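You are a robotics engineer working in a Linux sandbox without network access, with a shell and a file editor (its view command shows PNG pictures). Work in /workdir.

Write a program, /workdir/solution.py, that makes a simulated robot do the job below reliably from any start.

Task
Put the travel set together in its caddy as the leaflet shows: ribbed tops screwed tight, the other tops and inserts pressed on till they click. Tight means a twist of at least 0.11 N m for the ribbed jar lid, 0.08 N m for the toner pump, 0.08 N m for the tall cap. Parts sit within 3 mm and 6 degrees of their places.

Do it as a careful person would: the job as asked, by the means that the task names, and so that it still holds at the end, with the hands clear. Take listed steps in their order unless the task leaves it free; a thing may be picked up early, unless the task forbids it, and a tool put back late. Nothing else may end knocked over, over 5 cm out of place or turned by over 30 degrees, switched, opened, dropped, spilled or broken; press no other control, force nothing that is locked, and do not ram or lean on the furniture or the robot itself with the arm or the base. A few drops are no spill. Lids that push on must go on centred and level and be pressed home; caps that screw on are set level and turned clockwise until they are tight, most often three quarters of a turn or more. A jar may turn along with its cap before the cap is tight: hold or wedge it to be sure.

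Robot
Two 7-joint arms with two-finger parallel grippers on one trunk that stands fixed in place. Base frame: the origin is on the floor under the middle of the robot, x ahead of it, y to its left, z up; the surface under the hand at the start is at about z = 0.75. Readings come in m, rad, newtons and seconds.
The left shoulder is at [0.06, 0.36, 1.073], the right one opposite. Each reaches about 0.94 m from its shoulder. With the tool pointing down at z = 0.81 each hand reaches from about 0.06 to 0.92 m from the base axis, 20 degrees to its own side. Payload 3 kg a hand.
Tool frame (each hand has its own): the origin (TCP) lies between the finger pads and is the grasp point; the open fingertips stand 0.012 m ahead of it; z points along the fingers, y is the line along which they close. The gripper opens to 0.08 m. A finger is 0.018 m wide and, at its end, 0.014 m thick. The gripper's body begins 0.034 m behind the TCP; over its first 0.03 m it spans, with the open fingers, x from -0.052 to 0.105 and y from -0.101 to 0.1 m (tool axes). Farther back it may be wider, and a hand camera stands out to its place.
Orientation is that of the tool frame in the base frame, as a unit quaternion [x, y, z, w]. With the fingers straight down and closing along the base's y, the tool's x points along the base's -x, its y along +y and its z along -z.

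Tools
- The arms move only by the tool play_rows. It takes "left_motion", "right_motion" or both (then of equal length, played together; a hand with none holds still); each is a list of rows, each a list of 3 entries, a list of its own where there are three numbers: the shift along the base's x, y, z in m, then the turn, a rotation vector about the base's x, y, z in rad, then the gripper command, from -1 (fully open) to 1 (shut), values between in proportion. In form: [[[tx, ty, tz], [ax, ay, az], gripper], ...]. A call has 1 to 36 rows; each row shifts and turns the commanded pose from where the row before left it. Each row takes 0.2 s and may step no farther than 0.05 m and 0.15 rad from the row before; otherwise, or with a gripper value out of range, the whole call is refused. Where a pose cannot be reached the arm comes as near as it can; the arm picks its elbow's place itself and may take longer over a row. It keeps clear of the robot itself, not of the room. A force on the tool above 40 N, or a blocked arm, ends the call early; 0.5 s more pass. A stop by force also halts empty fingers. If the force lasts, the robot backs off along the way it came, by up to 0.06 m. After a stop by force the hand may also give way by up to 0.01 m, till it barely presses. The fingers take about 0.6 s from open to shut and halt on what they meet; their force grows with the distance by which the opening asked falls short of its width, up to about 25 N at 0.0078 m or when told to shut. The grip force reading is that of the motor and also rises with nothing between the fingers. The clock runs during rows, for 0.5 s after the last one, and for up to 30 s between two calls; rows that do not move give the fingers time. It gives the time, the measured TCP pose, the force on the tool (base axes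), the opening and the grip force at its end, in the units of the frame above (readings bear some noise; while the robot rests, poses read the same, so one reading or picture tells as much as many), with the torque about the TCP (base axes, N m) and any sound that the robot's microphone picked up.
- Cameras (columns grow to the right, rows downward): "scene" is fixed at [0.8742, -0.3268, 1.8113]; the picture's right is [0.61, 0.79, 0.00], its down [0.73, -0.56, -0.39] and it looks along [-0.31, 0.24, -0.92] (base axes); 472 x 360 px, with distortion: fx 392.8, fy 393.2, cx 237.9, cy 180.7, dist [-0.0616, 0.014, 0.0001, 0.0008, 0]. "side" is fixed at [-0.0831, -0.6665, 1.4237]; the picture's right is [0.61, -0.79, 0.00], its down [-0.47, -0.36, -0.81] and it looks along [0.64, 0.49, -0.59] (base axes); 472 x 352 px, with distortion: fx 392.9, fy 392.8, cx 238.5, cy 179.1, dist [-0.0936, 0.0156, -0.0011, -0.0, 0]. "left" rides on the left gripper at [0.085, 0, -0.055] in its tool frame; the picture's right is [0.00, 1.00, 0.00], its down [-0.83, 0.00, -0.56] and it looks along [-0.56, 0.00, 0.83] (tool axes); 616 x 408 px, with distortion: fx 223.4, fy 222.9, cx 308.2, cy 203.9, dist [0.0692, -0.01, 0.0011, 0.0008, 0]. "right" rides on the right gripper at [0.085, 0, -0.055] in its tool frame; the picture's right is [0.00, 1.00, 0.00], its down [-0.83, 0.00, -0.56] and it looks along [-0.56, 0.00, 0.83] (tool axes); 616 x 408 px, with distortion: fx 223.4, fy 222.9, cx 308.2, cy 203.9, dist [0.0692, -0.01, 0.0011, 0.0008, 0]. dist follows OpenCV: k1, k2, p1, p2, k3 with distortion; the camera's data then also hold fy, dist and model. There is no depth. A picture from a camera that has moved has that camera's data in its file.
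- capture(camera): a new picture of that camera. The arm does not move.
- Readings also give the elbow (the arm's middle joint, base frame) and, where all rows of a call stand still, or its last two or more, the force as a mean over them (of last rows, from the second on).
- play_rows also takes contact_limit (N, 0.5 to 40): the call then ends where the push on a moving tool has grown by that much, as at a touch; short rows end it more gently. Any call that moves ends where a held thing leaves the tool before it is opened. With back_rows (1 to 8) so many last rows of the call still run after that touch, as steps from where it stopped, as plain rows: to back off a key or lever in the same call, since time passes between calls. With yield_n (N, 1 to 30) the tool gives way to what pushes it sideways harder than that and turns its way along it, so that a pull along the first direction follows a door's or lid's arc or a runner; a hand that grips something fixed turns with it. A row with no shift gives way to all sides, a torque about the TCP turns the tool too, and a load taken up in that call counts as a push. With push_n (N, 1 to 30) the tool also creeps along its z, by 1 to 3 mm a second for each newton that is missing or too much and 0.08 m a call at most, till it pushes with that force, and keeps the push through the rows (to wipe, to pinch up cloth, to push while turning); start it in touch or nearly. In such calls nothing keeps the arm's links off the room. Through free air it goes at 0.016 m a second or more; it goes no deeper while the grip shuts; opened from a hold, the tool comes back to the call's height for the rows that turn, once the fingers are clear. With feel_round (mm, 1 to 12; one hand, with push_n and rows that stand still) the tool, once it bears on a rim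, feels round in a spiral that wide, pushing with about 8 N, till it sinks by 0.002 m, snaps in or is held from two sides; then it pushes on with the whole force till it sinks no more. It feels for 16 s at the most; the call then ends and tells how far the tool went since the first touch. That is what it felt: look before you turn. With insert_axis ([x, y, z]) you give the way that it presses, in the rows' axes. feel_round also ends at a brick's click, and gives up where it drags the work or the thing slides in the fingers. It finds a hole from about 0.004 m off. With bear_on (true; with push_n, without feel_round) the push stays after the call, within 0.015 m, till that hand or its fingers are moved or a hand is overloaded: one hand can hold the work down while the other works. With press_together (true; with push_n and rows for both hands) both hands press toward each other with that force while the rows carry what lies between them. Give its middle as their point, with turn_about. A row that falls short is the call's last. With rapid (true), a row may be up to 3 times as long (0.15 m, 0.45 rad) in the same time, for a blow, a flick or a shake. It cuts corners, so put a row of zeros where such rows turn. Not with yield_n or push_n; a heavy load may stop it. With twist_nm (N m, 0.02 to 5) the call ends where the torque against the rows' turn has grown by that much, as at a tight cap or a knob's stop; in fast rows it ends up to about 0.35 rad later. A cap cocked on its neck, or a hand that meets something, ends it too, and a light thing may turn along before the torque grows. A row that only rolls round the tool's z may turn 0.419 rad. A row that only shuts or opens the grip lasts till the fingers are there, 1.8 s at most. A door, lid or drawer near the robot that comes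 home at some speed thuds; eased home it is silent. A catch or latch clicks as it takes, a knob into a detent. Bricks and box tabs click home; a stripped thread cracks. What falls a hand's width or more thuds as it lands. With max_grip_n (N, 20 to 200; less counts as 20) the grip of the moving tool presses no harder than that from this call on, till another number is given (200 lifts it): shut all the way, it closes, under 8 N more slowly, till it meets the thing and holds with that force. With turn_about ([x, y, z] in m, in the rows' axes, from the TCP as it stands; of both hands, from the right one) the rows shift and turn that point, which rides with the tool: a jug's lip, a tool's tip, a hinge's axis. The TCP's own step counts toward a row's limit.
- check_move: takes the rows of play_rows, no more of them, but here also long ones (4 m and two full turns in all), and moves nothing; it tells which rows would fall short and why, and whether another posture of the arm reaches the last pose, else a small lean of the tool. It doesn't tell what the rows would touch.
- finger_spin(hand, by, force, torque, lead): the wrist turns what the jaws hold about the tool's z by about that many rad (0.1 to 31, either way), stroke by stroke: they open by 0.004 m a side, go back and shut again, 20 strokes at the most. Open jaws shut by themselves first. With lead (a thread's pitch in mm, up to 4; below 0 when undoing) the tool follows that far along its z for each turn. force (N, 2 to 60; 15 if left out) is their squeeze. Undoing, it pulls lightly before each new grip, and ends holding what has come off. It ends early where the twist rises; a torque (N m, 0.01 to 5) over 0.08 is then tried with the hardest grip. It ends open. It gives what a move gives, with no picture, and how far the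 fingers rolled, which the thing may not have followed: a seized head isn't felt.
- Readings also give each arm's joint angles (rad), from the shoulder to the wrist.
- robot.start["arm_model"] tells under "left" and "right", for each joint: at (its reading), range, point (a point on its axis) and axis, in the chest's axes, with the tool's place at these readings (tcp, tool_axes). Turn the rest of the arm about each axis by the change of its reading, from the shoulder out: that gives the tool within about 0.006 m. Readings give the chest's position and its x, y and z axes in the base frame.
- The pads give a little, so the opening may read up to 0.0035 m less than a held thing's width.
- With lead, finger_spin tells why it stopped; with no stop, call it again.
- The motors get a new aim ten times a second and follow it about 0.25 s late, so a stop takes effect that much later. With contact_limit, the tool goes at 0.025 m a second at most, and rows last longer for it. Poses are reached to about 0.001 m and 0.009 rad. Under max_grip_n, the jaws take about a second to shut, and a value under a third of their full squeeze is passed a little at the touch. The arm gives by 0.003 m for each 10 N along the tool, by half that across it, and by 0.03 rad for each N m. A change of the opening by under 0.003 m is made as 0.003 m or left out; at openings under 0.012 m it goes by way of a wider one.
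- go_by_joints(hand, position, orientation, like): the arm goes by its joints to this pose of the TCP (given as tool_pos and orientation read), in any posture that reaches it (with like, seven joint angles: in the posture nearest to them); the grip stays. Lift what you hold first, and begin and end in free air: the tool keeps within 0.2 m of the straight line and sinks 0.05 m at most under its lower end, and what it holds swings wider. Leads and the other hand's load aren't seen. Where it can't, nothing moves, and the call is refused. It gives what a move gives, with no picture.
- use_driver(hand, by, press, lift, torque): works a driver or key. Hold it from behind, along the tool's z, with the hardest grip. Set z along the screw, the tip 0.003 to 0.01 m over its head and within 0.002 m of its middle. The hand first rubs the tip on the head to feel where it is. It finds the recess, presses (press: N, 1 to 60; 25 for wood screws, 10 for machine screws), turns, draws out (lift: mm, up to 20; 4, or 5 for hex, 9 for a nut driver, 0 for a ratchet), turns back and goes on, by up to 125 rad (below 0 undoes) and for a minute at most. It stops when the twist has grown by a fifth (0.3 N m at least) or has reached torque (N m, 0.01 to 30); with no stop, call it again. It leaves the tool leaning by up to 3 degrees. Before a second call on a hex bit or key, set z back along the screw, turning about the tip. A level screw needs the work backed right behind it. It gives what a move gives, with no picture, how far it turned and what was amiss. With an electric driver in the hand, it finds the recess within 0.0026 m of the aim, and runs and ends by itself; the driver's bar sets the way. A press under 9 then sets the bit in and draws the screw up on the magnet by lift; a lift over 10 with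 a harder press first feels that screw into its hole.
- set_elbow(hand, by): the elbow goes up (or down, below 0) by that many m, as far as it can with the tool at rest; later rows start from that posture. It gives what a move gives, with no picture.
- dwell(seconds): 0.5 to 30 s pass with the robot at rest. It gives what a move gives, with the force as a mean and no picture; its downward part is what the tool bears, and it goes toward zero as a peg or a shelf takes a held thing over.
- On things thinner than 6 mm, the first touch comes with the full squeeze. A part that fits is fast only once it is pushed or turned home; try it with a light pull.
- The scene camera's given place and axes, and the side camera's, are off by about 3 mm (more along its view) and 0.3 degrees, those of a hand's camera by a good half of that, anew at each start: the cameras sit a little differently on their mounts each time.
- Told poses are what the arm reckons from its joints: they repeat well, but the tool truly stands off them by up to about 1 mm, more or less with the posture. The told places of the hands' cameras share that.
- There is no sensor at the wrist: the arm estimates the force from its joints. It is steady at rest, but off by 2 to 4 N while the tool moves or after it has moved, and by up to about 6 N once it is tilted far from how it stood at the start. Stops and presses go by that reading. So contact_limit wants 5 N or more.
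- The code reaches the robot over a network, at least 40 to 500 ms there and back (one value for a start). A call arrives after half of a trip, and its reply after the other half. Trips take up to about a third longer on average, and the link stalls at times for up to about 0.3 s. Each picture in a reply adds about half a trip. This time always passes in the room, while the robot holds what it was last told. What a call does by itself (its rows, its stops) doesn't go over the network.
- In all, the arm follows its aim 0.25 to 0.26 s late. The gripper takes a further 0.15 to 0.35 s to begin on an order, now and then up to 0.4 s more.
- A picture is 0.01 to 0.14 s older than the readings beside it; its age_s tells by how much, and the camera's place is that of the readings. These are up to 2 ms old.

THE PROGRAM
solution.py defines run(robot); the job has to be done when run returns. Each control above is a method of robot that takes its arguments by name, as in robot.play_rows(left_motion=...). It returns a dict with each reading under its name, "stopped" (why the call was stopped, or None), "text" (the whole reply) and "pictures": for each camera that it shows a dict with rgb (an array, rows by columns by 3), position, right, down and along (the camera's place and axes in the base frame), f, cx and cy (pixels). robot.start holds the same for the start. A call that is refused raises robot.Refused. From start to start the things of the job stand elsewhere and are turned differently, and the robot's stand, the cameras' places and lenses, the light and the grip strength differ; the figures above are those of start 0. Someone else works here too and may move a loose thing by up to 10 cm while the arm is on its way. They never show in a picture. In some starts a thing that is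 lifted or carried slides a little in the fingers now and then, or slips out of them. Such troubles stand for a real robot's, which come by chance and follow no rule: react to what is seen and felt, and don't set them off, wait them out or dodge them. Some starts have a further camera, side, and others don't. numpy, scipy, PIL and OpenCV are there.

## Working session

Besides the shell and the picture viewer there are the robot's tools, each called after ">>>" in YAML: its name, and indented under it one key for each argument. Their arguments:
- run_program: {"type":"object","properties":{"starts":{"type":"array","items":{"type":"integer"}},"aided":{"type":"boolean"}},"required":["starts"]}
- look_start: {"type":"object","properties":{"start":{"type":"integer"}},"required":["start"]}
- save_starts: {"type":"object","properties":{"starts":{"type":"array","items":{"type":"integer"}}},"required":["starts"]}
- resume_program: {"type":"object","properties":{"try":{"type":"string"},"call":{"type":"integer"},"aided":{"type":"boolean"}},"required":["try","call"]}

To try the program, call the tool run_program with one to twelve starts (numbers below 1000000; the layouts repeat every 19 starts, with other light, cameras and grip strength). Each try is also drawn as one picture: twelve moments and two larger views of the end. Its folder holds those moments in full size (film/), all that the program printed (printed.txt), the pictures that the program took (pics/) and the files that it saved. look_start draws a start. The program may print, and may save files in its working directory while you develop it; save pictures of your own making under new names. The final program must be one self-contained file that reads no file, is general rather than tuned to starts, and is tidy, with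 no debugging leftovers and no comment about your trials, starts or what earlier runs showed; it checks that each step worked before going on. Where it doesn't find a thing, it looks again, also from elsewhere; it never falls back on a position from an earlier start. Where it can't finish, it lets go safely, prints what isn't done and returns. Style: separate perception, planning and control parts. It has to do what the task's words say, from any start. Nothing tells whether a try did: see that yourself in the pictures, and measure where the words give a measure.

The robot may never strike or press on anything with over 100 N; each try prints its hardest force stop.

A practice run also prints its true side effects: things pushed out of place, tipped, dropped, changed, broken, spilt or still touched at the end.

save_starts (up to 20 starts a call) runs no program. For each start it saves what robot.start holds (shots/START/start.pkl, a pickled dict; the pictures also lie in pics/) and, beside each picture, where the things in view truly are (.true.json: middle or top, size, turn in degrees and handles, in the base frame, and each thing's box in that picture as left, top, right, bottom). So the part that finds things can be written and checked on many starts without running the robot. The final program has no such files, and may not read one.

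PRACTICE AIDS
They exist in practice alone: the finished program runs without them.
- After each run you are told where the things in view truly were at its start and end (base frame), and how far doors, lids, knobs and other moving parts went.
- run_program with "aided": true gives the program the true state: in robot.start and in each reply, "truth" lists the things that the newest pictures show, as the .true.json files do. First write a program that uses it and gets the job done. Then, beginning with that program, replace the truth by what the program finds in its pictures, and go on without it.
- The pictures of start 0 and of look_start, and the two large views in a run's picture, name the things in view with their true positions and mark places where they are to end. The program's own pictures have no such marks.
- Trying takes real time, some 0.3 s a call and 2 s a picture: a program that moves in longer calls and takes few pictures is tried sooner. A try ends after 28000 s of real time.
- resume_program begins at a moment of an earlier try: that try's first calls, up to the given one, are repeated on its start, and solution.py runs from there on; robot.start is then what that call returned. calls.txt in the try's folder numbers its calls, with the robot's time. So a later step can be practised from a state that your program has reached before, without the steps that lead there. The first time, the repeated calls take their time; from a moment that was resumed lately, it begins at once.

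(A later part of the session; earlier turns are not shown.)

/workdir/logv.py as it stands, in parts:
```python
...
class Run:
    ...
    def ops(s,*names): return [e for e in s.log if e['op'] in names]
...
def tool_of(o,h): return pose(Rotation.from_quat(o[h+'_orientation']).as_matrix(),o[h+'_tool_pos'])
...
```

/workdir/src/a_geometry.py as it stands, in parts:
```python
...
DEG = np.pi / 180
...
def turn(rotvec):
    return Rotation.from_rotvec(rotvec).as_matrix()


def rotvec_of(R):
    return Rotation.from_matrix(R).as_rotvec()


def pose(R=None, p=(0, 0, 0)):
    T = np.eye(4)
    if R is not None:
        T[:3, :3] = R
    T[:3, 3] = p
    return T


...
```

```bash
cd /workdir; cat > t.py <<'E'
from logv import *
R=Run(28); aim={}; rows=[]; seg=0
for e in R.ops('call'):
    if 'reply' not in e or e['name']=='capture': continue
    k,o=e['k'],e['reply']; h=k.get('hand') or ('left' if 'left_motion' in k else 'right'); T=tool_of(o,h)
    if e['name']=='go_by_joints': aim[h]=pose(Rotation.from_quat(k['orientation']).as_matrix(),k['position']); d=np.zeros(3); seg+=1
    elif h in aim:
        for d,w,g in k[h+'_motion']: aim[h]=pose(turn(w)@aim[h][:3,:3],aim[h][:3,3]+d)
        d=np.array(k[h+'_motion'][-1][0])
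    else:
        if e['call']<8: aim[h]=T
        continue
    err_=(T[:3,3]-aim[h][:3,3])*1000; w=rotvec_of(T[:3,:3]@aim[h][:3,:3].T)/DEG
    if 28<e['call']<125 or 175<e['call']<200: print(e['call'],h[0],e['name'][:2],'last',(d*1000).round(0),'err',err_.round(1),w.round(1),'STOP' if o['stopped'] else '','push' if 'push_n' in k else '')
    if o['stopped']: aim[h]=T
E
python t.py
```

```text
30 r pl last [  0.   0. -15.] err [ 0.5 -0.3  0.9] [0.3 0.1 0.2]  
32 r pl last [-26. -30.   0.] err [-0.4  0.1  0.1] [ 0.2 -0.2  0.1]  
33 l pl last [  0.   0. -36.] err [0.5 0.1 0.7] [ 0.1 -0.3 -0.4]  
35 l pl last [  0.   0. -15.] err [ 0.6  0.5 -0.2] [-0.   0.1 -0.2]  
37 l pl last [ -0.   0. -24.] err [-0.4  0.2 -0.5] [ 0.1 -0.2 -0.5]  
38 l pl last [1. 0. 0.] err [-0.1 -0.2 -0.5] [ 0.1 -0.5 -0.4]  
39 l pl last [-0.  0.  0.] err [ 0.9  0.1 -0.5] [-0.1 -0.1 -0.2]  
40 l pl last [0. 0. 0.] err [ 0.8  0.1 -0.4] [-0.1 -0.1 -0.2]  
41 l pl last [ 0.  0. 10.] err [0.2 0.1 0.6] [ 0.  -0.2 -0.2]  
42 l pl last [  0.   0. -15.] err [0.4 0.4 0.1] [ 0.2 -0.1 -0.1]  
44 l pl last [  0.   0. -15.] err [-0.3 -0.3  0.4] [ 0.3 -0.3 -0.4]  
46 l pl last [  0.   0. -15.] err [ 0.8 -0.3  0.6] [-0.  -0.2 -0.5]  
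47 l pl last [-1. -0. -0.] err [ 0.2 -0.4  0.1] [ 0.1 -0.3 -0.3]  
48 l pl last [1. 0. 0.] err [ 0.3  0.4 -0.5] [ 0.1 -0.4 -0. ]  
49 l pl last [-0. -0. -1.] err [ 0.1 -0.2  0.6] [ 0.2 -0.5 -0.2]  
50 l pl last [0. 0. 0.] err [ 0.1 -0.1  0.6] [ 0.2 -0.5 -0.4]  
51 l pl last [-0. -0. 24.] err [ 0.5 -0.3 -0.1] [ 0.3 -0.2 -0.4]  
53 l pl last [ 0.  0. 34.] err [ 0.1 -0.1 -0.8] [ 0.3 -0.2 -0.4]  
54 l go last [0. 0. 0.] err [-0.3  0.5  0.2] [-0.2 -0.2  0.1]  
55 l pl last [ 0. -1. -0.] err [-0.2  0.7  0.4] [0.1 0.1 0.1]  
56 r pl last [  0.   0. -36.] err [-0.5 -0.4  0.7] [0.2 0.3 0.1]  
58 r pl last [  0.   0. -16.] err [-0.5 -0.6  0.4] [0.2 0.4 0.2]  
60 r pl last [ -0.  -0. -22.] err [-0.4 -0.9  0.7] [0.2 0.5 0.3]  
61 r pl last [0. 0. 0.] err [-0.5 -0.8  0.9] [0.2 0.5 0.3]  
62 r pl last [ 0.  0. 10.] err [-0.8 -0.5  1.6] [0.2 0.5 0.3]  
63 r pl last [-2. -4.  0.] err [-1.6 -0.6  0.6] [-0.2  0.4  0.2]  
65 r pl last [  0.   0. -14.] err [-1.  -0.2  1.5] [-0.2  0.4  0.3]  
67 r pl last [  0.   0. -15.] err [-1.3  0.3  1.6] [-0.3  0.4  0. ]  
68 r pl last [ 0. -0. -0.] err [-0.4 -0.7  1.5] [-0.2  0.3  0.2]  
69 r pl last [-1.  1.  0.] err [-0.7 -0.8  0.8] [-0.2  0.2  0.4]  
70 r pl last [ 0.  0. -1.] err [-1.3 -0.4  1.8] [-0.2  0.2  0.1]  
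71 r pl last [0. 0. 2.] err [-1.3 -0.3  0.2] [-0.2  0.2  0.1]  
72 r pl last [0. 0. 0.] err [-1.3 -0.3  0.2] [-0.2  0.2  0.1]  
73 r pl last [ 0.  0. 22.] err [-2.2 -0.4  0.4] [-0.2  0.2  0.1]  
75 r pl last [ -8. -33.   0.] err [-1.2 -1.6  0.8] [ 0.7 -0.4 -0. ]  
76 l pl last [  0.   0. -39.] err [ 0.4 -0.2  0.9] [-0.  -0.1 -0.1]  
78 l pl last [  0.   0. -16.] err [1.  0.7 0.3] [ 0.1  0.1 -0.1]  
80 l pl last [ -0.   0. -22.] err [0.6 0.2 0.3] [-0.  -0.1 -0.3]  
81 l pl last [ 0.  0. -0.] err [0.7 0.5 0.6] [0.1 0.  0.1]  
82 l pl last [-0. -0. -0.] err [ 0.7  0.8 -0.6] [-0.1 -0.1  0. ]  
83 l pl last [0. 0. 0.] err [ 0.8  0.7 -0.1] [-0.1 -0.1  0. ]  
84 l pl last [ 0.  0. 10.] err [0.6 1.1 0.1] [-0.1 -0.1  0. ]  
85 l pl last [ -6. -38.   0.] err [1.7 0.7 0.5] [ 0.2 -0.1 -0.1]  
87 l pl last [  0.   0. -15.] err [0.7 0.6 0.7] [0.  0.  0.1]  
89 l pl last [  0.   0. -15.] err [1.3 0.1 0.4] [ 0.1 -0.1 -0.1]  
90 l pl last [-1.  1.  0.] err [0.9 0.4 0.1] [ 0.2 -0.2 -0.3]  
91 l pl last [ 0. -0.  0.] err [0.5 0.6 0.7] [-0.1  0.   0.1]  
92 l pl last [ 0. -0. -1.] err [ 0.6  0.6 -0.1] [-0.2  0.  -0.1]  
93 l pl last [0. 0. 0.] err [ 0.5  0.6 -0.1] [-0.2  0.1 -0.1]  
94 l pl last [ 0.  0. 22.] err [ 0.9  0.8 -0.2] [-0.2  0.  -0.1]  
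96 l pl last [ 0.  0. 29.] err [ 0.9  1.3 -1.1] [-0.2  0.1 -0.1]  
97 l go last [0. 0. 0.] err [-0.3  0.3 -0.1] [-0.   0.1 -0.1]  
98 l pl last [  0.   0. -32.] err [0.1 0.3 0.5] [-0.2  0.1 -0.3]  
100 l pl last [  0.   0. -16.] err [ 0.3  0.2 -0.2] [-0.1  0.   0. ]  
102 l pl last [-14.  -6.   0.] err [ 0.2 -0.1  0.1] [0.2 0.1 0. ]  
104 l pl last [  0.   0. -15.] err [-0.1  0.3  0. ] [ 0.1 -0.   0.1]  
106 l pl last [ -0.  -4. -22.] err [ 0.3 -0.2  0.7] [-0.1  0.1 -0. ]  
107 l pl last [-0.  0. -1.] err [-0.5 -0.1  0.2] [-0.3  0.2 -0.2]  
108 l pl last [ 1. -0.  1.] err [ 0.  -0.6  0.3] [-0.  -0.1 -0.3]  
109 l pl last [0. 0. 0.] err [ 0.  -0.4  0.3] [-0.1 -0.   0.3]  
110 l pl last [ 0.  0. 10.] err [ 0.1 -0.1 -0.1] [-0.1 -0.   0.3]  
111 l pl last [  0.   0. -15.] err [ 0.  -0.6  1.4] [ 0.2 -0.2  0.4]  
113 l pl last [  0.   0. -24.] err [-0.3 -0.5  0.2] [ 0.  -0.1 -0.1]  
114 l pl last [ 0. -0. -1.] err [-0.1 -0.4  2.7] [-0.2 -0.1  0. ] STOP 
115 l pl last [0. 0. 0.] err [ 0.   0.  -0.1] [0. 0. 0.]  
116 l pl last [ 4. -4. 22.] err [-0.3  0.2 -0.6] [0. 0. 0.]  
117 l pl last [0. 4. 0.] err [-0.9  0.3 -0. ] [0.  0.  0.1]  
119 l pl last [-15.  -3. -16.] err [-0.9  0.5 -0. ] [ 0.1 -0.   0. ]  
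121 l pl last [13. 25.  0.] err [-0.7  1.2 -0.2] [-0.3  0.  -0.1]  
123 l pl last [-14.  -3. -15.] err [-0.9  0.7 -0.1] [ 0.1 -0.   0. ]  
176 r pl last [ -0.  -0. -22.] err [-1.9 -1.5  0.7] [-0.   0.4  0.4]  
177 r pl last [0. 0. 0.] err [-1.9 -1.6  0.7] [-0.1  0.3  0.3]  
178 r pl last [ 0.  0. 10.] err [-2.3 -1.8  0.3] [-0.1  0.4  0.3]  
179 r pl last [ 29. -11.   0.] err [-1.6 -2.   0.4] [-0.3  0.4  0.2]  
181 r pl last [  0.   0. -15.] err [-2.  -1.6  0.9] [0.  0.4 0.2]  
183 r pl last [  0.   0. -15.] err [-2.  -1.7  0.3] [-0.2  0.7  0.2]  
184 r pl last [-0.  0.  1.] err [-2.1 -2.4  0.8] [-0.1  0.3  0.2]  
185 r pl last [ 0.  1. -0.] err [-2.  -1.3  1.3] [-0.2  0.5  0.2]  
186 r pl last [-0. -0. -1.] err [-1.4 -2.1  3.9] [-0.3  0.5  0.1] STOP 
187 r pl last [-0. -0.  0.] err [-0.4  1.1 -1.2] [-0.1 -0.2  0.1]  push
188 r pl last [0. 0. 0.] err [-0.6  1.  -1.2] [-0.1 -0.   0.1]  
189 r pl last [-0. -0.  0.] err [-0.2 -0.3 -3. ] [-0.  -0.   0.2]  
190 r pl last [-0.  1.  2.] err [-0.6  0.2 -4. ] [-0.1  0.1  0. ]  
191 r pl last [ 0. -0.  1.] err [ 0.1  0.2 -3. ] [-0.1  0.2 -0.2]  
192 r pl last [0. 0. 0.] err [ 0.1  0.2 -3. ] [-0.1  0.2 -0.2]  
193 r pl last [0. 0. 0.] err [-0.2  0.3 -5.7] [-0.2 -0.  -0.2]  push
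194 r pl last [0. 0. 0.] err [-0.3  0.2 -5.7] [-0.2 -0.  -0.2]  
195 r pl last [0. 0. 0.] err [-0.2  0.4 -8.3] [0.1 0.1 0.1]  
196 r pl last [-0. -0.  2.] err [-0.3  0.  -7.8] [ 0.2  0.4 -0.1]  
197 r pl last [ 0.  0. -0.] err [-0.3 -0.3 -7.6] [ 0.3 -0.2  0.2]  
198 r pl last [0. 0. 0.] err [-0.6  0.6 -8.2] [0.2 0.1 0.2]  
199 r pl last [0. 0. 0.] err [ 0.1 -0.4 -9.5] [ 0.  -0.3 10.2] STOP push
```

```bash
cd /workdir && ls && wc -l src/*.py
```

```text
b2.tmpl
base.py
calib1.py
data.py
det_all.sh
dev.py
e1.py
e10.py
e11.py
e2.py
e3.py
e4.py
e5.py
e6.py
e7.py
e8.py
e9.py
good.py
lib.py
lib_truth.py
logv.py
mk.sh
mock_all.sh
pics
plan_all.sh
runs
shape_fit.py
shots
solution.py
src
start0
t.py
t_bare.py
t_col0.py
t_col1.py
t_colfit.py
t_colplot.py
t_det.py
t_diag.py
t_map.py
t_mock.py
t_over.py
t_pad.py
t_plan.py
t_shape.py
t_show.py
t_val.py
tmp
up.py
xp.py
z_dev.py
   126 src/a_geometry.py
   185 src/b1_shapes.py
    71 src/b2_parts.py
    11 src/b3_gripper.py
    27 src/b4_colours.py
    59 src/b5_job.py
   103 src/c1_camera.py
   126 src/c2_fit.py
   180 src/c3_search.py
   140 src/c4_find.py
   110 src/c5_scene.py
   109 src/c6_observer.py
   107 src/d1_kinematics.py
   408 src/d2_planner.py
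   118 src/e1_arm.py
   364 src/e2_assembler.py
  2244 total
```

```bash
cd /workdir && cat src/a_geometry.py src/b1_shapes.py src/b2_parts.py
```

```text
"""Puts the travel set together in its caddy.

The file has five parts: geometry, the models of the parts, perception, planning and control.
Poses are 4 x 4 matrices in the base frame. A part's origin is the middle of its foot and its z axis points to its top.
"""
import copy
import itertools
from dataclasses import dataclass, field
from functools import cache, cached_property

import cv2
import numpy as np
from scipy.spatial import cKDTree
from scipy.spatial.transform import Rotation

cv2.setNumThreads(1)

# ======================================================================================================================
# Geometry
# ======================================================================================================================

MM = 1e-3
DEG = np.pi / 180
UP = np.array([0.0, 0.0, 1.0])
HANDS = ("left", "right")


def unit(v):
    v = np.asarray(v, float)
    return v / np.maximum(np.linalg.norm(v, axis=-1, keepdims=True), 1e-12)


def turn(rotvec):
    return Rotation.from_rotvec(rotvec).as_matrix()


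def rotvec_of(R):
    return Rotation.from_matrix(R).as_rotvec()


def pose(R=None, p=(0, 0, 0)):
    T = np.eye(4)
    if R is not None:
        T[:3, :3] = R
    T[:3, 3] = p
    return T


def inverse(T):
    return pose(T[:3, :3].T, -T[:3, :3].T @ T[:3, 3])


def apply(T, points):
    return np.asarray(points, float) @ T[:3, :3].T + T[:3, 3]


def shifted(T, by):
    return pose(T[:3, :3], T[:3, 3] + by)


def raised(T, by):
    return shifted(T, by * UP)


def backed_off(T, by):
    return shifted(T, -by * T[:3, 2])


def spun(T, count):
    """The pose turned about its own z axis in so many even steps."""
    return np.array([T @ pose(turn(angle * UP)) for angle in np.arange(count) * 2 * np.pi / count])


def turned_about(T, rotvec, pivot):
    R = turn(rotvec)
    return pose(R @ T[:3, :3], R @ (T[:3, 3] - pivot) + pivot)


def swing(a, b):
    """The smallest rotation vector that takes direction a to direction b."""
    axis = np.cross(a, b)
    if np.linalg.norm(axis) < 1e-9 and np.dot(a, b) < 0:
        return np.pi * unit(np.cross(a, [0.3, 0.5, 0.8]))
    return unit(axis) * np.arctan2(np.linalg.norm(axis), np.dot(a, b))


def angle_between(a, b):
    return float(np.arccos(np.clip(np.dot(unit(a), unit(b)), -1, 1)))


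def turn_between(A, B):
    return float(np.linalg.norm(rotvec_of(B[:3, :3] @ A[:3, :3].T)))


def differ(A, B):
    return np.abs(A - B).max() > 1e-4


def heading(v):
    return float(np.arctan2(v[1], v[0]))


def level(angle):
    return np.array([np.cos(angle), np.sin(angle), 0.0])


def wrapped(angle, period=2 * np.pi):
    return (angle + period / 2) % period - period / 2


def pointing_down(yaw=0.0, lean=0.0):
    """Tool axes with the fingers down. At yaw 0 the camera looks away from the robot; lean lowers its gaze."""
    return turn(yaw * UP) @ turn([0, lean, 0]) @ np.diag([-1.0, 1.0, -1.0])


def blend(A, B, t):
    """The pose a fraction t of the way from A to B."""
    return pose(turn(t * rotvec_of(B[:3, :3] @ A[:3, :3].T)) @ A[:3, :3], A[:3, 3] + t * (B[:3, 3] - A[:3, 3]))


def box_distance(points, low, high):
    """Signed distance of points to an axis-parallel box."""
    d = np.maximum(low - points, points - high)
    return np.linalg.norm(np.maximum(d, 0), axis=-1) + np.minimum(d.max(-1), 0)


# ======================================================================================================================
# Models of the parts
# ======================================================================================================================


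class Lathe:
    """A profile of (radius, height) in mm, swept round the z axis, or round a rectangular core for a square body.

    The profile runs from the underside up the outside to the top. A hollow lathe only lends its rims as edges.
    """

    CELL = 0.25 * MM
    BORDER = 6 * MM

    def __init__(self, profile, core=(0, 0), centre=(0, 0), hollow=False):
        self.profile = np.array(profile, float) * MM
        self.core, self.centre, self.hollow = np.array(core) * MM, np.array(centre) * MM, hollow
        steps = np.diff(self.profile, axis=0)
        self.lengths = np.linalg.norm(steps, axis=1)
        self.normals = unit(np.c_[steps[:, 1], -steps[:, 0]])
        self.radius = self.profile[:, 0].max()
        self._field = None

    def perimeter(self, radius, spacing):
        """Points on the core and outward directions, about evenly spaced round a section of that radius."""
        count = max(3, int(round(np.pi / 2 * radius / spacing)))
        bases, ways = [], []
        for quarter in range(4):
            angles = (quarter + (np.arange(count) + 0.5) / count) * np.pi / 2
            arc = np.c_[np.cos(angles), np.sin(angles)]
            corner, following = self.core * np.sign(arc[0]), self.core * np.sign([-arc[0, 1], arc[0, 0]])
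            flat = int(round(np.linalg.norm(following - corner) / spacing))
            bases += [np.tile(corner, (count, 1)), corner + np.outer((np.arange(flat) + 0.5) / max(flat, 1), following - corner)]
            ways += [arc, np.tile(level((quarter + 1) * np.pi / 2)[:2], (flat, 1))]
        return np.vstack(bases) + self.centre, np.vstack(ways)

    def distance(self, points):
        """Signed distance of points to the solid."""
        low = self.profile[:, 1].min() - self.BORDER
        if self._field is None:
            r, z = np.meshgrid(np.arange(0, self.radius + self.BORDER, self.CELL),
                               np.arange(low, self.profile[:, 1].max() + self.BORDER, self.CELL), indexing="ij")
            outline = (np.vstack([self.profile, self.profile[::-1] * [-1, 1]]) / MM).astype(np.float32)
            inside = [cv2.pointPolygonTest(outline, (a, b), True) for a, b in zip(r.ravel() / MM, z.ravel() / MM)]
            self._field = -MM * np.array(inside, np.float32).reshape(r.shape)
        x = np.maximum(np.abs(points[..., 0] - self.centre[0]) - self.core[0], 0)
        y = np.maximum(np.abs(points[..., 1] - self.centre[1]) - self.core[1], 0)
        i, j = np.sqrt(x * x + y * y) / self.CELL, (points[..., 2] - low) / self.CELL
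        ci, cj = np.minimum(i, self._field.shape[0] - 1), np.clip(j, 0, self._field.shape[1] - 1)
        return self._field[(ci + 0.5).astype(int), (cj + 0.5).astype(int)] + np.hypot(i - ci, j - cj) * self.CELL

    def surface(self, spacing):
        """Points on the surface, their normals and the area that each stands for."""
        points, normals, areas = [], [], []
        for a, b, normal, length in zip(self.profile[:-1], self.profile[1:], self.normals, self.lengths):
            rows = max(1, int(round(length / spacing)))
            for r, z in a + np.outer((np.arange(rows) + 0.5) / rows, b - a):
                bases, ways = self.perimeter(r, spacing)
                points.append(np.c_[bases + r * ways, np.full(len(ways), z)])
                normals.append(np.c_[normal[0] * ways, np.full(len(ways), normal[1])])
                areas.append(np.full(len(ways), (2 * np.pi * r + 4 * self.core.sum()) * length / rows / len(ways)))
        if self.core.all():
            counts = np.ceil(2 * self.core / spacing).astype(int)
            face = (np.array(list(np.ndindex(*counts))) + 0.5) / counts * 2 * self.core - self.core
            for (_, z), way in ((self.profile[0], -UP), (self.profile[-1], UP)):
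                points.append(np.c_[face, np.full(len(face), z)])
                normals.append(np.tile(way, (len(face), 1)))
                areas.append(np.full(len(face), 4 * self.core.prod() / len(face)))
        return np.vstack(points), np.vstack(normals), np.concatenate(areas)

    def filled(self):
        """The lathe with its bores closed."""
        heights = self.profile[:, 1]
        first, last = np.flatnonzero(heights == heights.min())[-1], heights.argmax()
        wall = [point for point in self.profile[first:last + 1] if point[0] > 0]
        return Lathe(np.array([(0, heights.min()), *wall, (0, heights.max())]) / MM, self.core / MM)

    def lifted(self, by):
        return Lathe((self.profile + [0, by]) / MM, self.core / MM, self.centre / MM, self.hollow)

    def rims(self, spacing):
        """For the points round each corner of the profile: place, tangent, normals of both faces, convex, sharp."""
        rows = []
        for (r, z), before, after in zip(self.profile[1:-1], self.normals[:-1], self.normals[1:]):
            bases, ways = self.perimeter(r, spacing)
            ones = np.ones(len(ways))
            sharp = before @ after < 0.6 or (min(abs(before[1]), abs(after[1])) < 0.2 and before @ after < 0.8)
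            rows.append(np.c_[bases + r * ways, z * ones, -ways[:, 1], ways[:, 0], 0 * ones,
                              before[0] * ways, before[1] * ones, after[0] * ways, after[1] * ones,
                              (before[0] * after[1] > before[1] * after[0]) * ones, sharp * ones])
        return np.vstack(rows)

    def limbs(self, eye, spacing):
        """Place, tangent and normal of points where the sight from the eye grazes the outer wall."""
        rows = []
        for a, b, (out, up), length in zip(self.profile[:-1], self.profile[1:], self.normals, self.lengths):
            if out < 0.1 or self.hollow:
                continue
            count = max(1, int(round(length / spacing)))
            line = a + np.outer((np.arange(count) + 0.5) / count, b - a)
            for side in (-1, 1):
                base, way = self.centre, None
                for _ in range(3 if self.core.any() else 1):
                    sight = eye[:2] - base
                    cosine = (out * a[0] - up * (eye[2] - a[1])) / (out * np.hypot(*sight) + 1e-9)
                    way = level(heading(sight) + side * np.arccos(cosine))[:2] if abs(cosine) < 1 else None
                    if way is None:
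                        break
                    base = self.centre + self.core * np.sign(way)
                if way is not None:
                    rows.append(np.c_[base + line[:, :1] * way, line[:, 1],
                                      np.tile([*(-up * way), out, *(out * way), up], (count, 1))])
        return rows


class Shape:
    """A body made of lathes. Its paint lists materials, each with the height in mm up to which it reaches."""

    def __init__(self, *lathes, paint, spacing=2.5 * MM):
        self.lathes, self.paint, self.spacing = lathes, paint, spacing
        self.solids = [lathe for lathe in lathes if not lathe.hollow]
        self.height = max(lathe.profile[:, 1].max() for lathe in self.solids)
        self.half_width = max(lathe.radius + lathe.core.max() for lathe in self.solids)
        self.radius = max(lathe.radius + np.linalg.norm(lathe.core) for lathe in self.solids)
        self.square = self.solids[0].core.any()
        self.middle = np.array([0, 0, self.height / 2])
        self.reach = np.hypot(self.radius, self.height / 2)
        self.rims = np.vstack([lathe.rims(spacing) for lathe in lathes])
        self.points, self.normals, self.areas, self.coats = self.skin(1.6 * spacing)
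        self.heart = self.areas @ self.points / self.areas.sum()
        self.cloud = np.vstack([self.rims[self.rims[:, 12] > 0, :3], self.points])

    def skin(self, spacing):
        """Points on the outside, with their normals, the areas that they stand for and their places in the paint."""
        filled = [lathe.filled() for lathe in self.solids]
        points, normals, areas = map(np.concatenate, zip(*(lathe.surface(spacing) for lathe in filled)))
        outer = np.min([lathe.distance(points + 0.8 * MM * normals) for lathe in filled], axis=0) > 0.3 * MM
        coats = np.searchsorted([top for _, top in self.paint[:-1]], points[outer, 2] / MM)
        return points[outer], normals[outer], areas[outer], coats

    @cached_property
    def sparse_skin(self):
        return self.skin(np.sqrt(self.areas.sum() / (150 if self.reach < 0.1 else 500)))

    @cached_property
    def sparse_cloud(self):
        """Points on the outside, close enough together for no finger to fit between them."""
        cell = 4 * MM if self.reach < 0.1 else 9 * MM
        return self.cloud[np.unique(np.round(self.cloud / cell), axis=0, return_index=True)[1]]

    def width(self, height, within):
        """The greatest width near a height."""
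        return 2 * self.cloud[np.abs(self.cloud[:, 2] - height) < within, 1].max(initial=0)

    def distance(self, points):
        return np.min([lathe.distance(points) for lathe in self.solids], axis=0)

    def hides(self, points, eye, margin=-0.2 * MM, step=1.0 * MM, skip=0.8 * MM):
        """Which points the body hides from the eye (all in its own frame)."""
        ways = unit(eye - points)
        along = ((self.middle - points) * ways).sum(1)
        spare = (self.reach + 2 * MM) ** 2 - ((self.middle - points) ** 2).sum(1) + along ** 2
        half = np.sqrt(np.maximum(spare, 0))
        near = np.flatnonzero((spare > 0) & (along + half > skip))
        hidden = np.zeros(len(points), bool)
        if len(near):
            first = np.maximum(along - half, skip)[near, None]
            fractions = np.linspace(0, 1, int(np.clip(1.5 * self.reach / step, 8, 40))) ** 1.5
            reach = first + ((along + half)[near, None] - first) * fractions
            hidden[near] = (self.distance(points[near, None] + reach[..., None] * ways[near, None]) < margin).any(1)
        return hidden

    def edges(self, eye):
        """The edges seen from the eye: places, tangents, outward normals, and which are outlines, not creases."""
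        place, tangent, before, after = (self.rims[:, i:i + 3] for i in (0, 3, 6, 9))
        sight = eye - place
        faces_before, faces_after = (before * sight).sum(1) > 0, (after * sight).sum(1) > 0
        outline = (faces_before != faces_after) & (self.rims[:, 12] > 0)
        crease = (self.rims[:, 13] > 0) & (self.rims[:, 12] > 0) & faces_before & faces_after
        keep = outline | crease
        rows = np.vstack([np.c_[place, tangent, unit(before + after)][keep]]
                         + [limb for lathe in self.lathes for limb in lathe.limbs(eye, self.spacing)])
        is_outline = np.r_[outline[keep], np.ones(len(rows) - keep.sum(), bool)]
        seen = ~self.hides(rows[:, :3], eye)
        return rows[seen, :3], rows[seen, 3:6], rows[seen, 6:], is_outline[seen]


def cap(radius, height, bore, depth, bevel, dome=0.0):
    """A cap that is open below, with a bevelled and perhaps domed top."""
    crown = [(0.5 * radius, height - 0.25 * dome)] if dome else []
    return Lathe([(0, depth), (bore, depth), (bore, 0), (radius, 0), (radius, height - dome - bevel),
                  (radius - bevel, height - dome), *crown, (0, height)])


def body(half, corner, height, foot, shoulder):
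    """A square body with rounded corners and a bevelled foot and shoulder; without a corner, a round one."""
    corner = corner or half
    return Lathe([(0, 0), (corner - foot, 0), (corner, foot), (corner, height - shoulder), (corner - shoulder, height),
                  (0, height)], core=(half - corner, half - corner))


def tube(foot, top, radius, bore, floor):
    return Lathe([(0, foot), (radius, foot), (radius, top), (bore, top), (bore, floor), (0, floor)])


def steps(*sections):
    """Cylinders on top of each other, each given by its radius and the height of its top."""
    feet = [0] + [top for _, top in sections]
    return Lathe([(0, 0), *((r, z) for (r, top), foot in zip(sections, feet) for z in (foot, top)), (0, feet[-1])])


def well(name, radius, flat=0):
    return Lathe([(radius + 3, 22.4), (radius, 22.4), (radius, 6)], (flat, flat), WELLS[name], hollow=True)


def painted(material, *lathes, **more):
    return Shape(*lathes, paint=[(material, None)], **more)


TABLE = 0.75
MAT = 0.756
WELL_FLOOR = 6 * MM
WELLS = {"toner bottle": (-68, 34), "roller bottle": (0, 34), "talc shaker": (68, 34),
         "square jar": (-68, -34), "lip balm": (0, -34), "brush handle": (68, -34)}

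SHAPES = {
    "caddy": painted("cream", Lathe([(0, 0), (3.5, 0), (3.6, 21.8), (0, 22.4)], core=(101, 64)),
                     well("toner bottle", 9.1, 9.5), well("roller bottle", 18.3), well("talc shaker", 19.7),
                     well("square jar", 11.8, 12.9), well("lip balm", 10.7), well("brush handle", 12.7), spacing=4 * MM),
    "leaflet": painted("paper", Lathe([(0, 0), (1, 0), (1, 298), (0, 298)], core=(0.01, 208)), spacing=10 * MM),
    "basket": Shape(Lathe([(0, 0), (29, 0), (40, 62.2), (0, 64)], core=(125, 91.9)), paint=[("wicker", 60), ("wares", None)],
                    spacing=10 * MM),
    "mat": painted("mat", Lathe([(0, 0), (1, 0), (1, 6), (0, 6)], core=(118.2, 133.3)), spacing=8 * MM),
    "pump stand": painted("mat", tube(0, 61, 13.3, 5.8, 5)),
    "square jar": painted("maroon", body(23.6, 10.9, 31.9, 0.9, 0.5), tube(28, 40.7, 19.5, 16.9, 33)),
    "toner bottle": painted("teal", body(17.4, 7.1, 71.5, 0.8, 0.3), tube(70, 83.6, 9.1, 7.2, 75)),
    "jar lid": painted("pink", cap(23.8, 23, 21, 20, 0.3, 0.3)),
    "talc shaker": painted("navy", body(18.9, 0, 55.4, 0.6, 2.6), tube(54, 65.2, 15.3, 13.5, 59)),
    "roller bottle": painted("orange", body(17.2, 0, 55.4, 0.9, 0.3), tube(52, 64.6, 13.1, 11.1, 57)),
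    "tall cap": painted("peach", cap(17.2, 37, 15, 33, 1.9, 1.1)),
    "talc cap": painted("sky", cap(18.7, 21.3, 16.3, 19, 0.8, 1)),
    "cream refill": Shape(body(16.4, 0, 46.8, 1.6, 0.3), paint=[("white", 46), ("pink", None)]),
    "brush handle": painted("green", body(11.8, 0, 45.5, 0.5, 0.8), tube(43, 53.8, 2.5, 0.1, 50)),
    "brush head": Shape(steps((15.9, 8.5), (13.6, 12.5), (12.1, 24.1)), paint=[("green", 14), ("bristle", None)]),
    "lip balm": Shape(body(9.7, 0, 32.2, 0.9, 0.8), steps((8.1, 43.9), (6.7, 49)), paint=[("yellow", 46), ("wax", None)]),
    "toner pump": painted("white", steps((1.8, 44.7), (4.3, 57.9), (13.6, 74.1), (10.8, 79.6), (2.2, 89))),
    "sifter": painted("cream", steps((12.8, 5.3), (15.9, 14.7))),
    "balm cap": painted("yellow", cap(10.2, 23, 8.8, 20, 0.6), spacing=2 * MM),
    "pump button": painted("teal", cap(8.8, 14.5, 2.7, 9, 0.6, 0.6), spacing=2 * MM),
    "roller ball": painted("white", Lathe([(10 * np.sin(a).round(6), 10 - 10 * np.cos(a)) for a in np.linspace(0, np.pi, 15)]),
                           spacing=2 * MM),
    "ball holder": painted("grey", steps((10.3, 10)), tube(7.3, 19.7, 12.9, 10.5, 12), spacing=2 * MM),
    "wide cover": Shape(cap(15.8, 25.2, 14.6, 20, 0.4), paint=[("haze", 22), ("frost", None)]),
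    "narrow cover": Shape(cap(13, 24.7, 12.1, 22, 0.4), paint=[("haze", 24), ("frost", None)]),
}
SHAPES["left mat"] = SHAPES["right mat"] = SHAPES["mat"]
```

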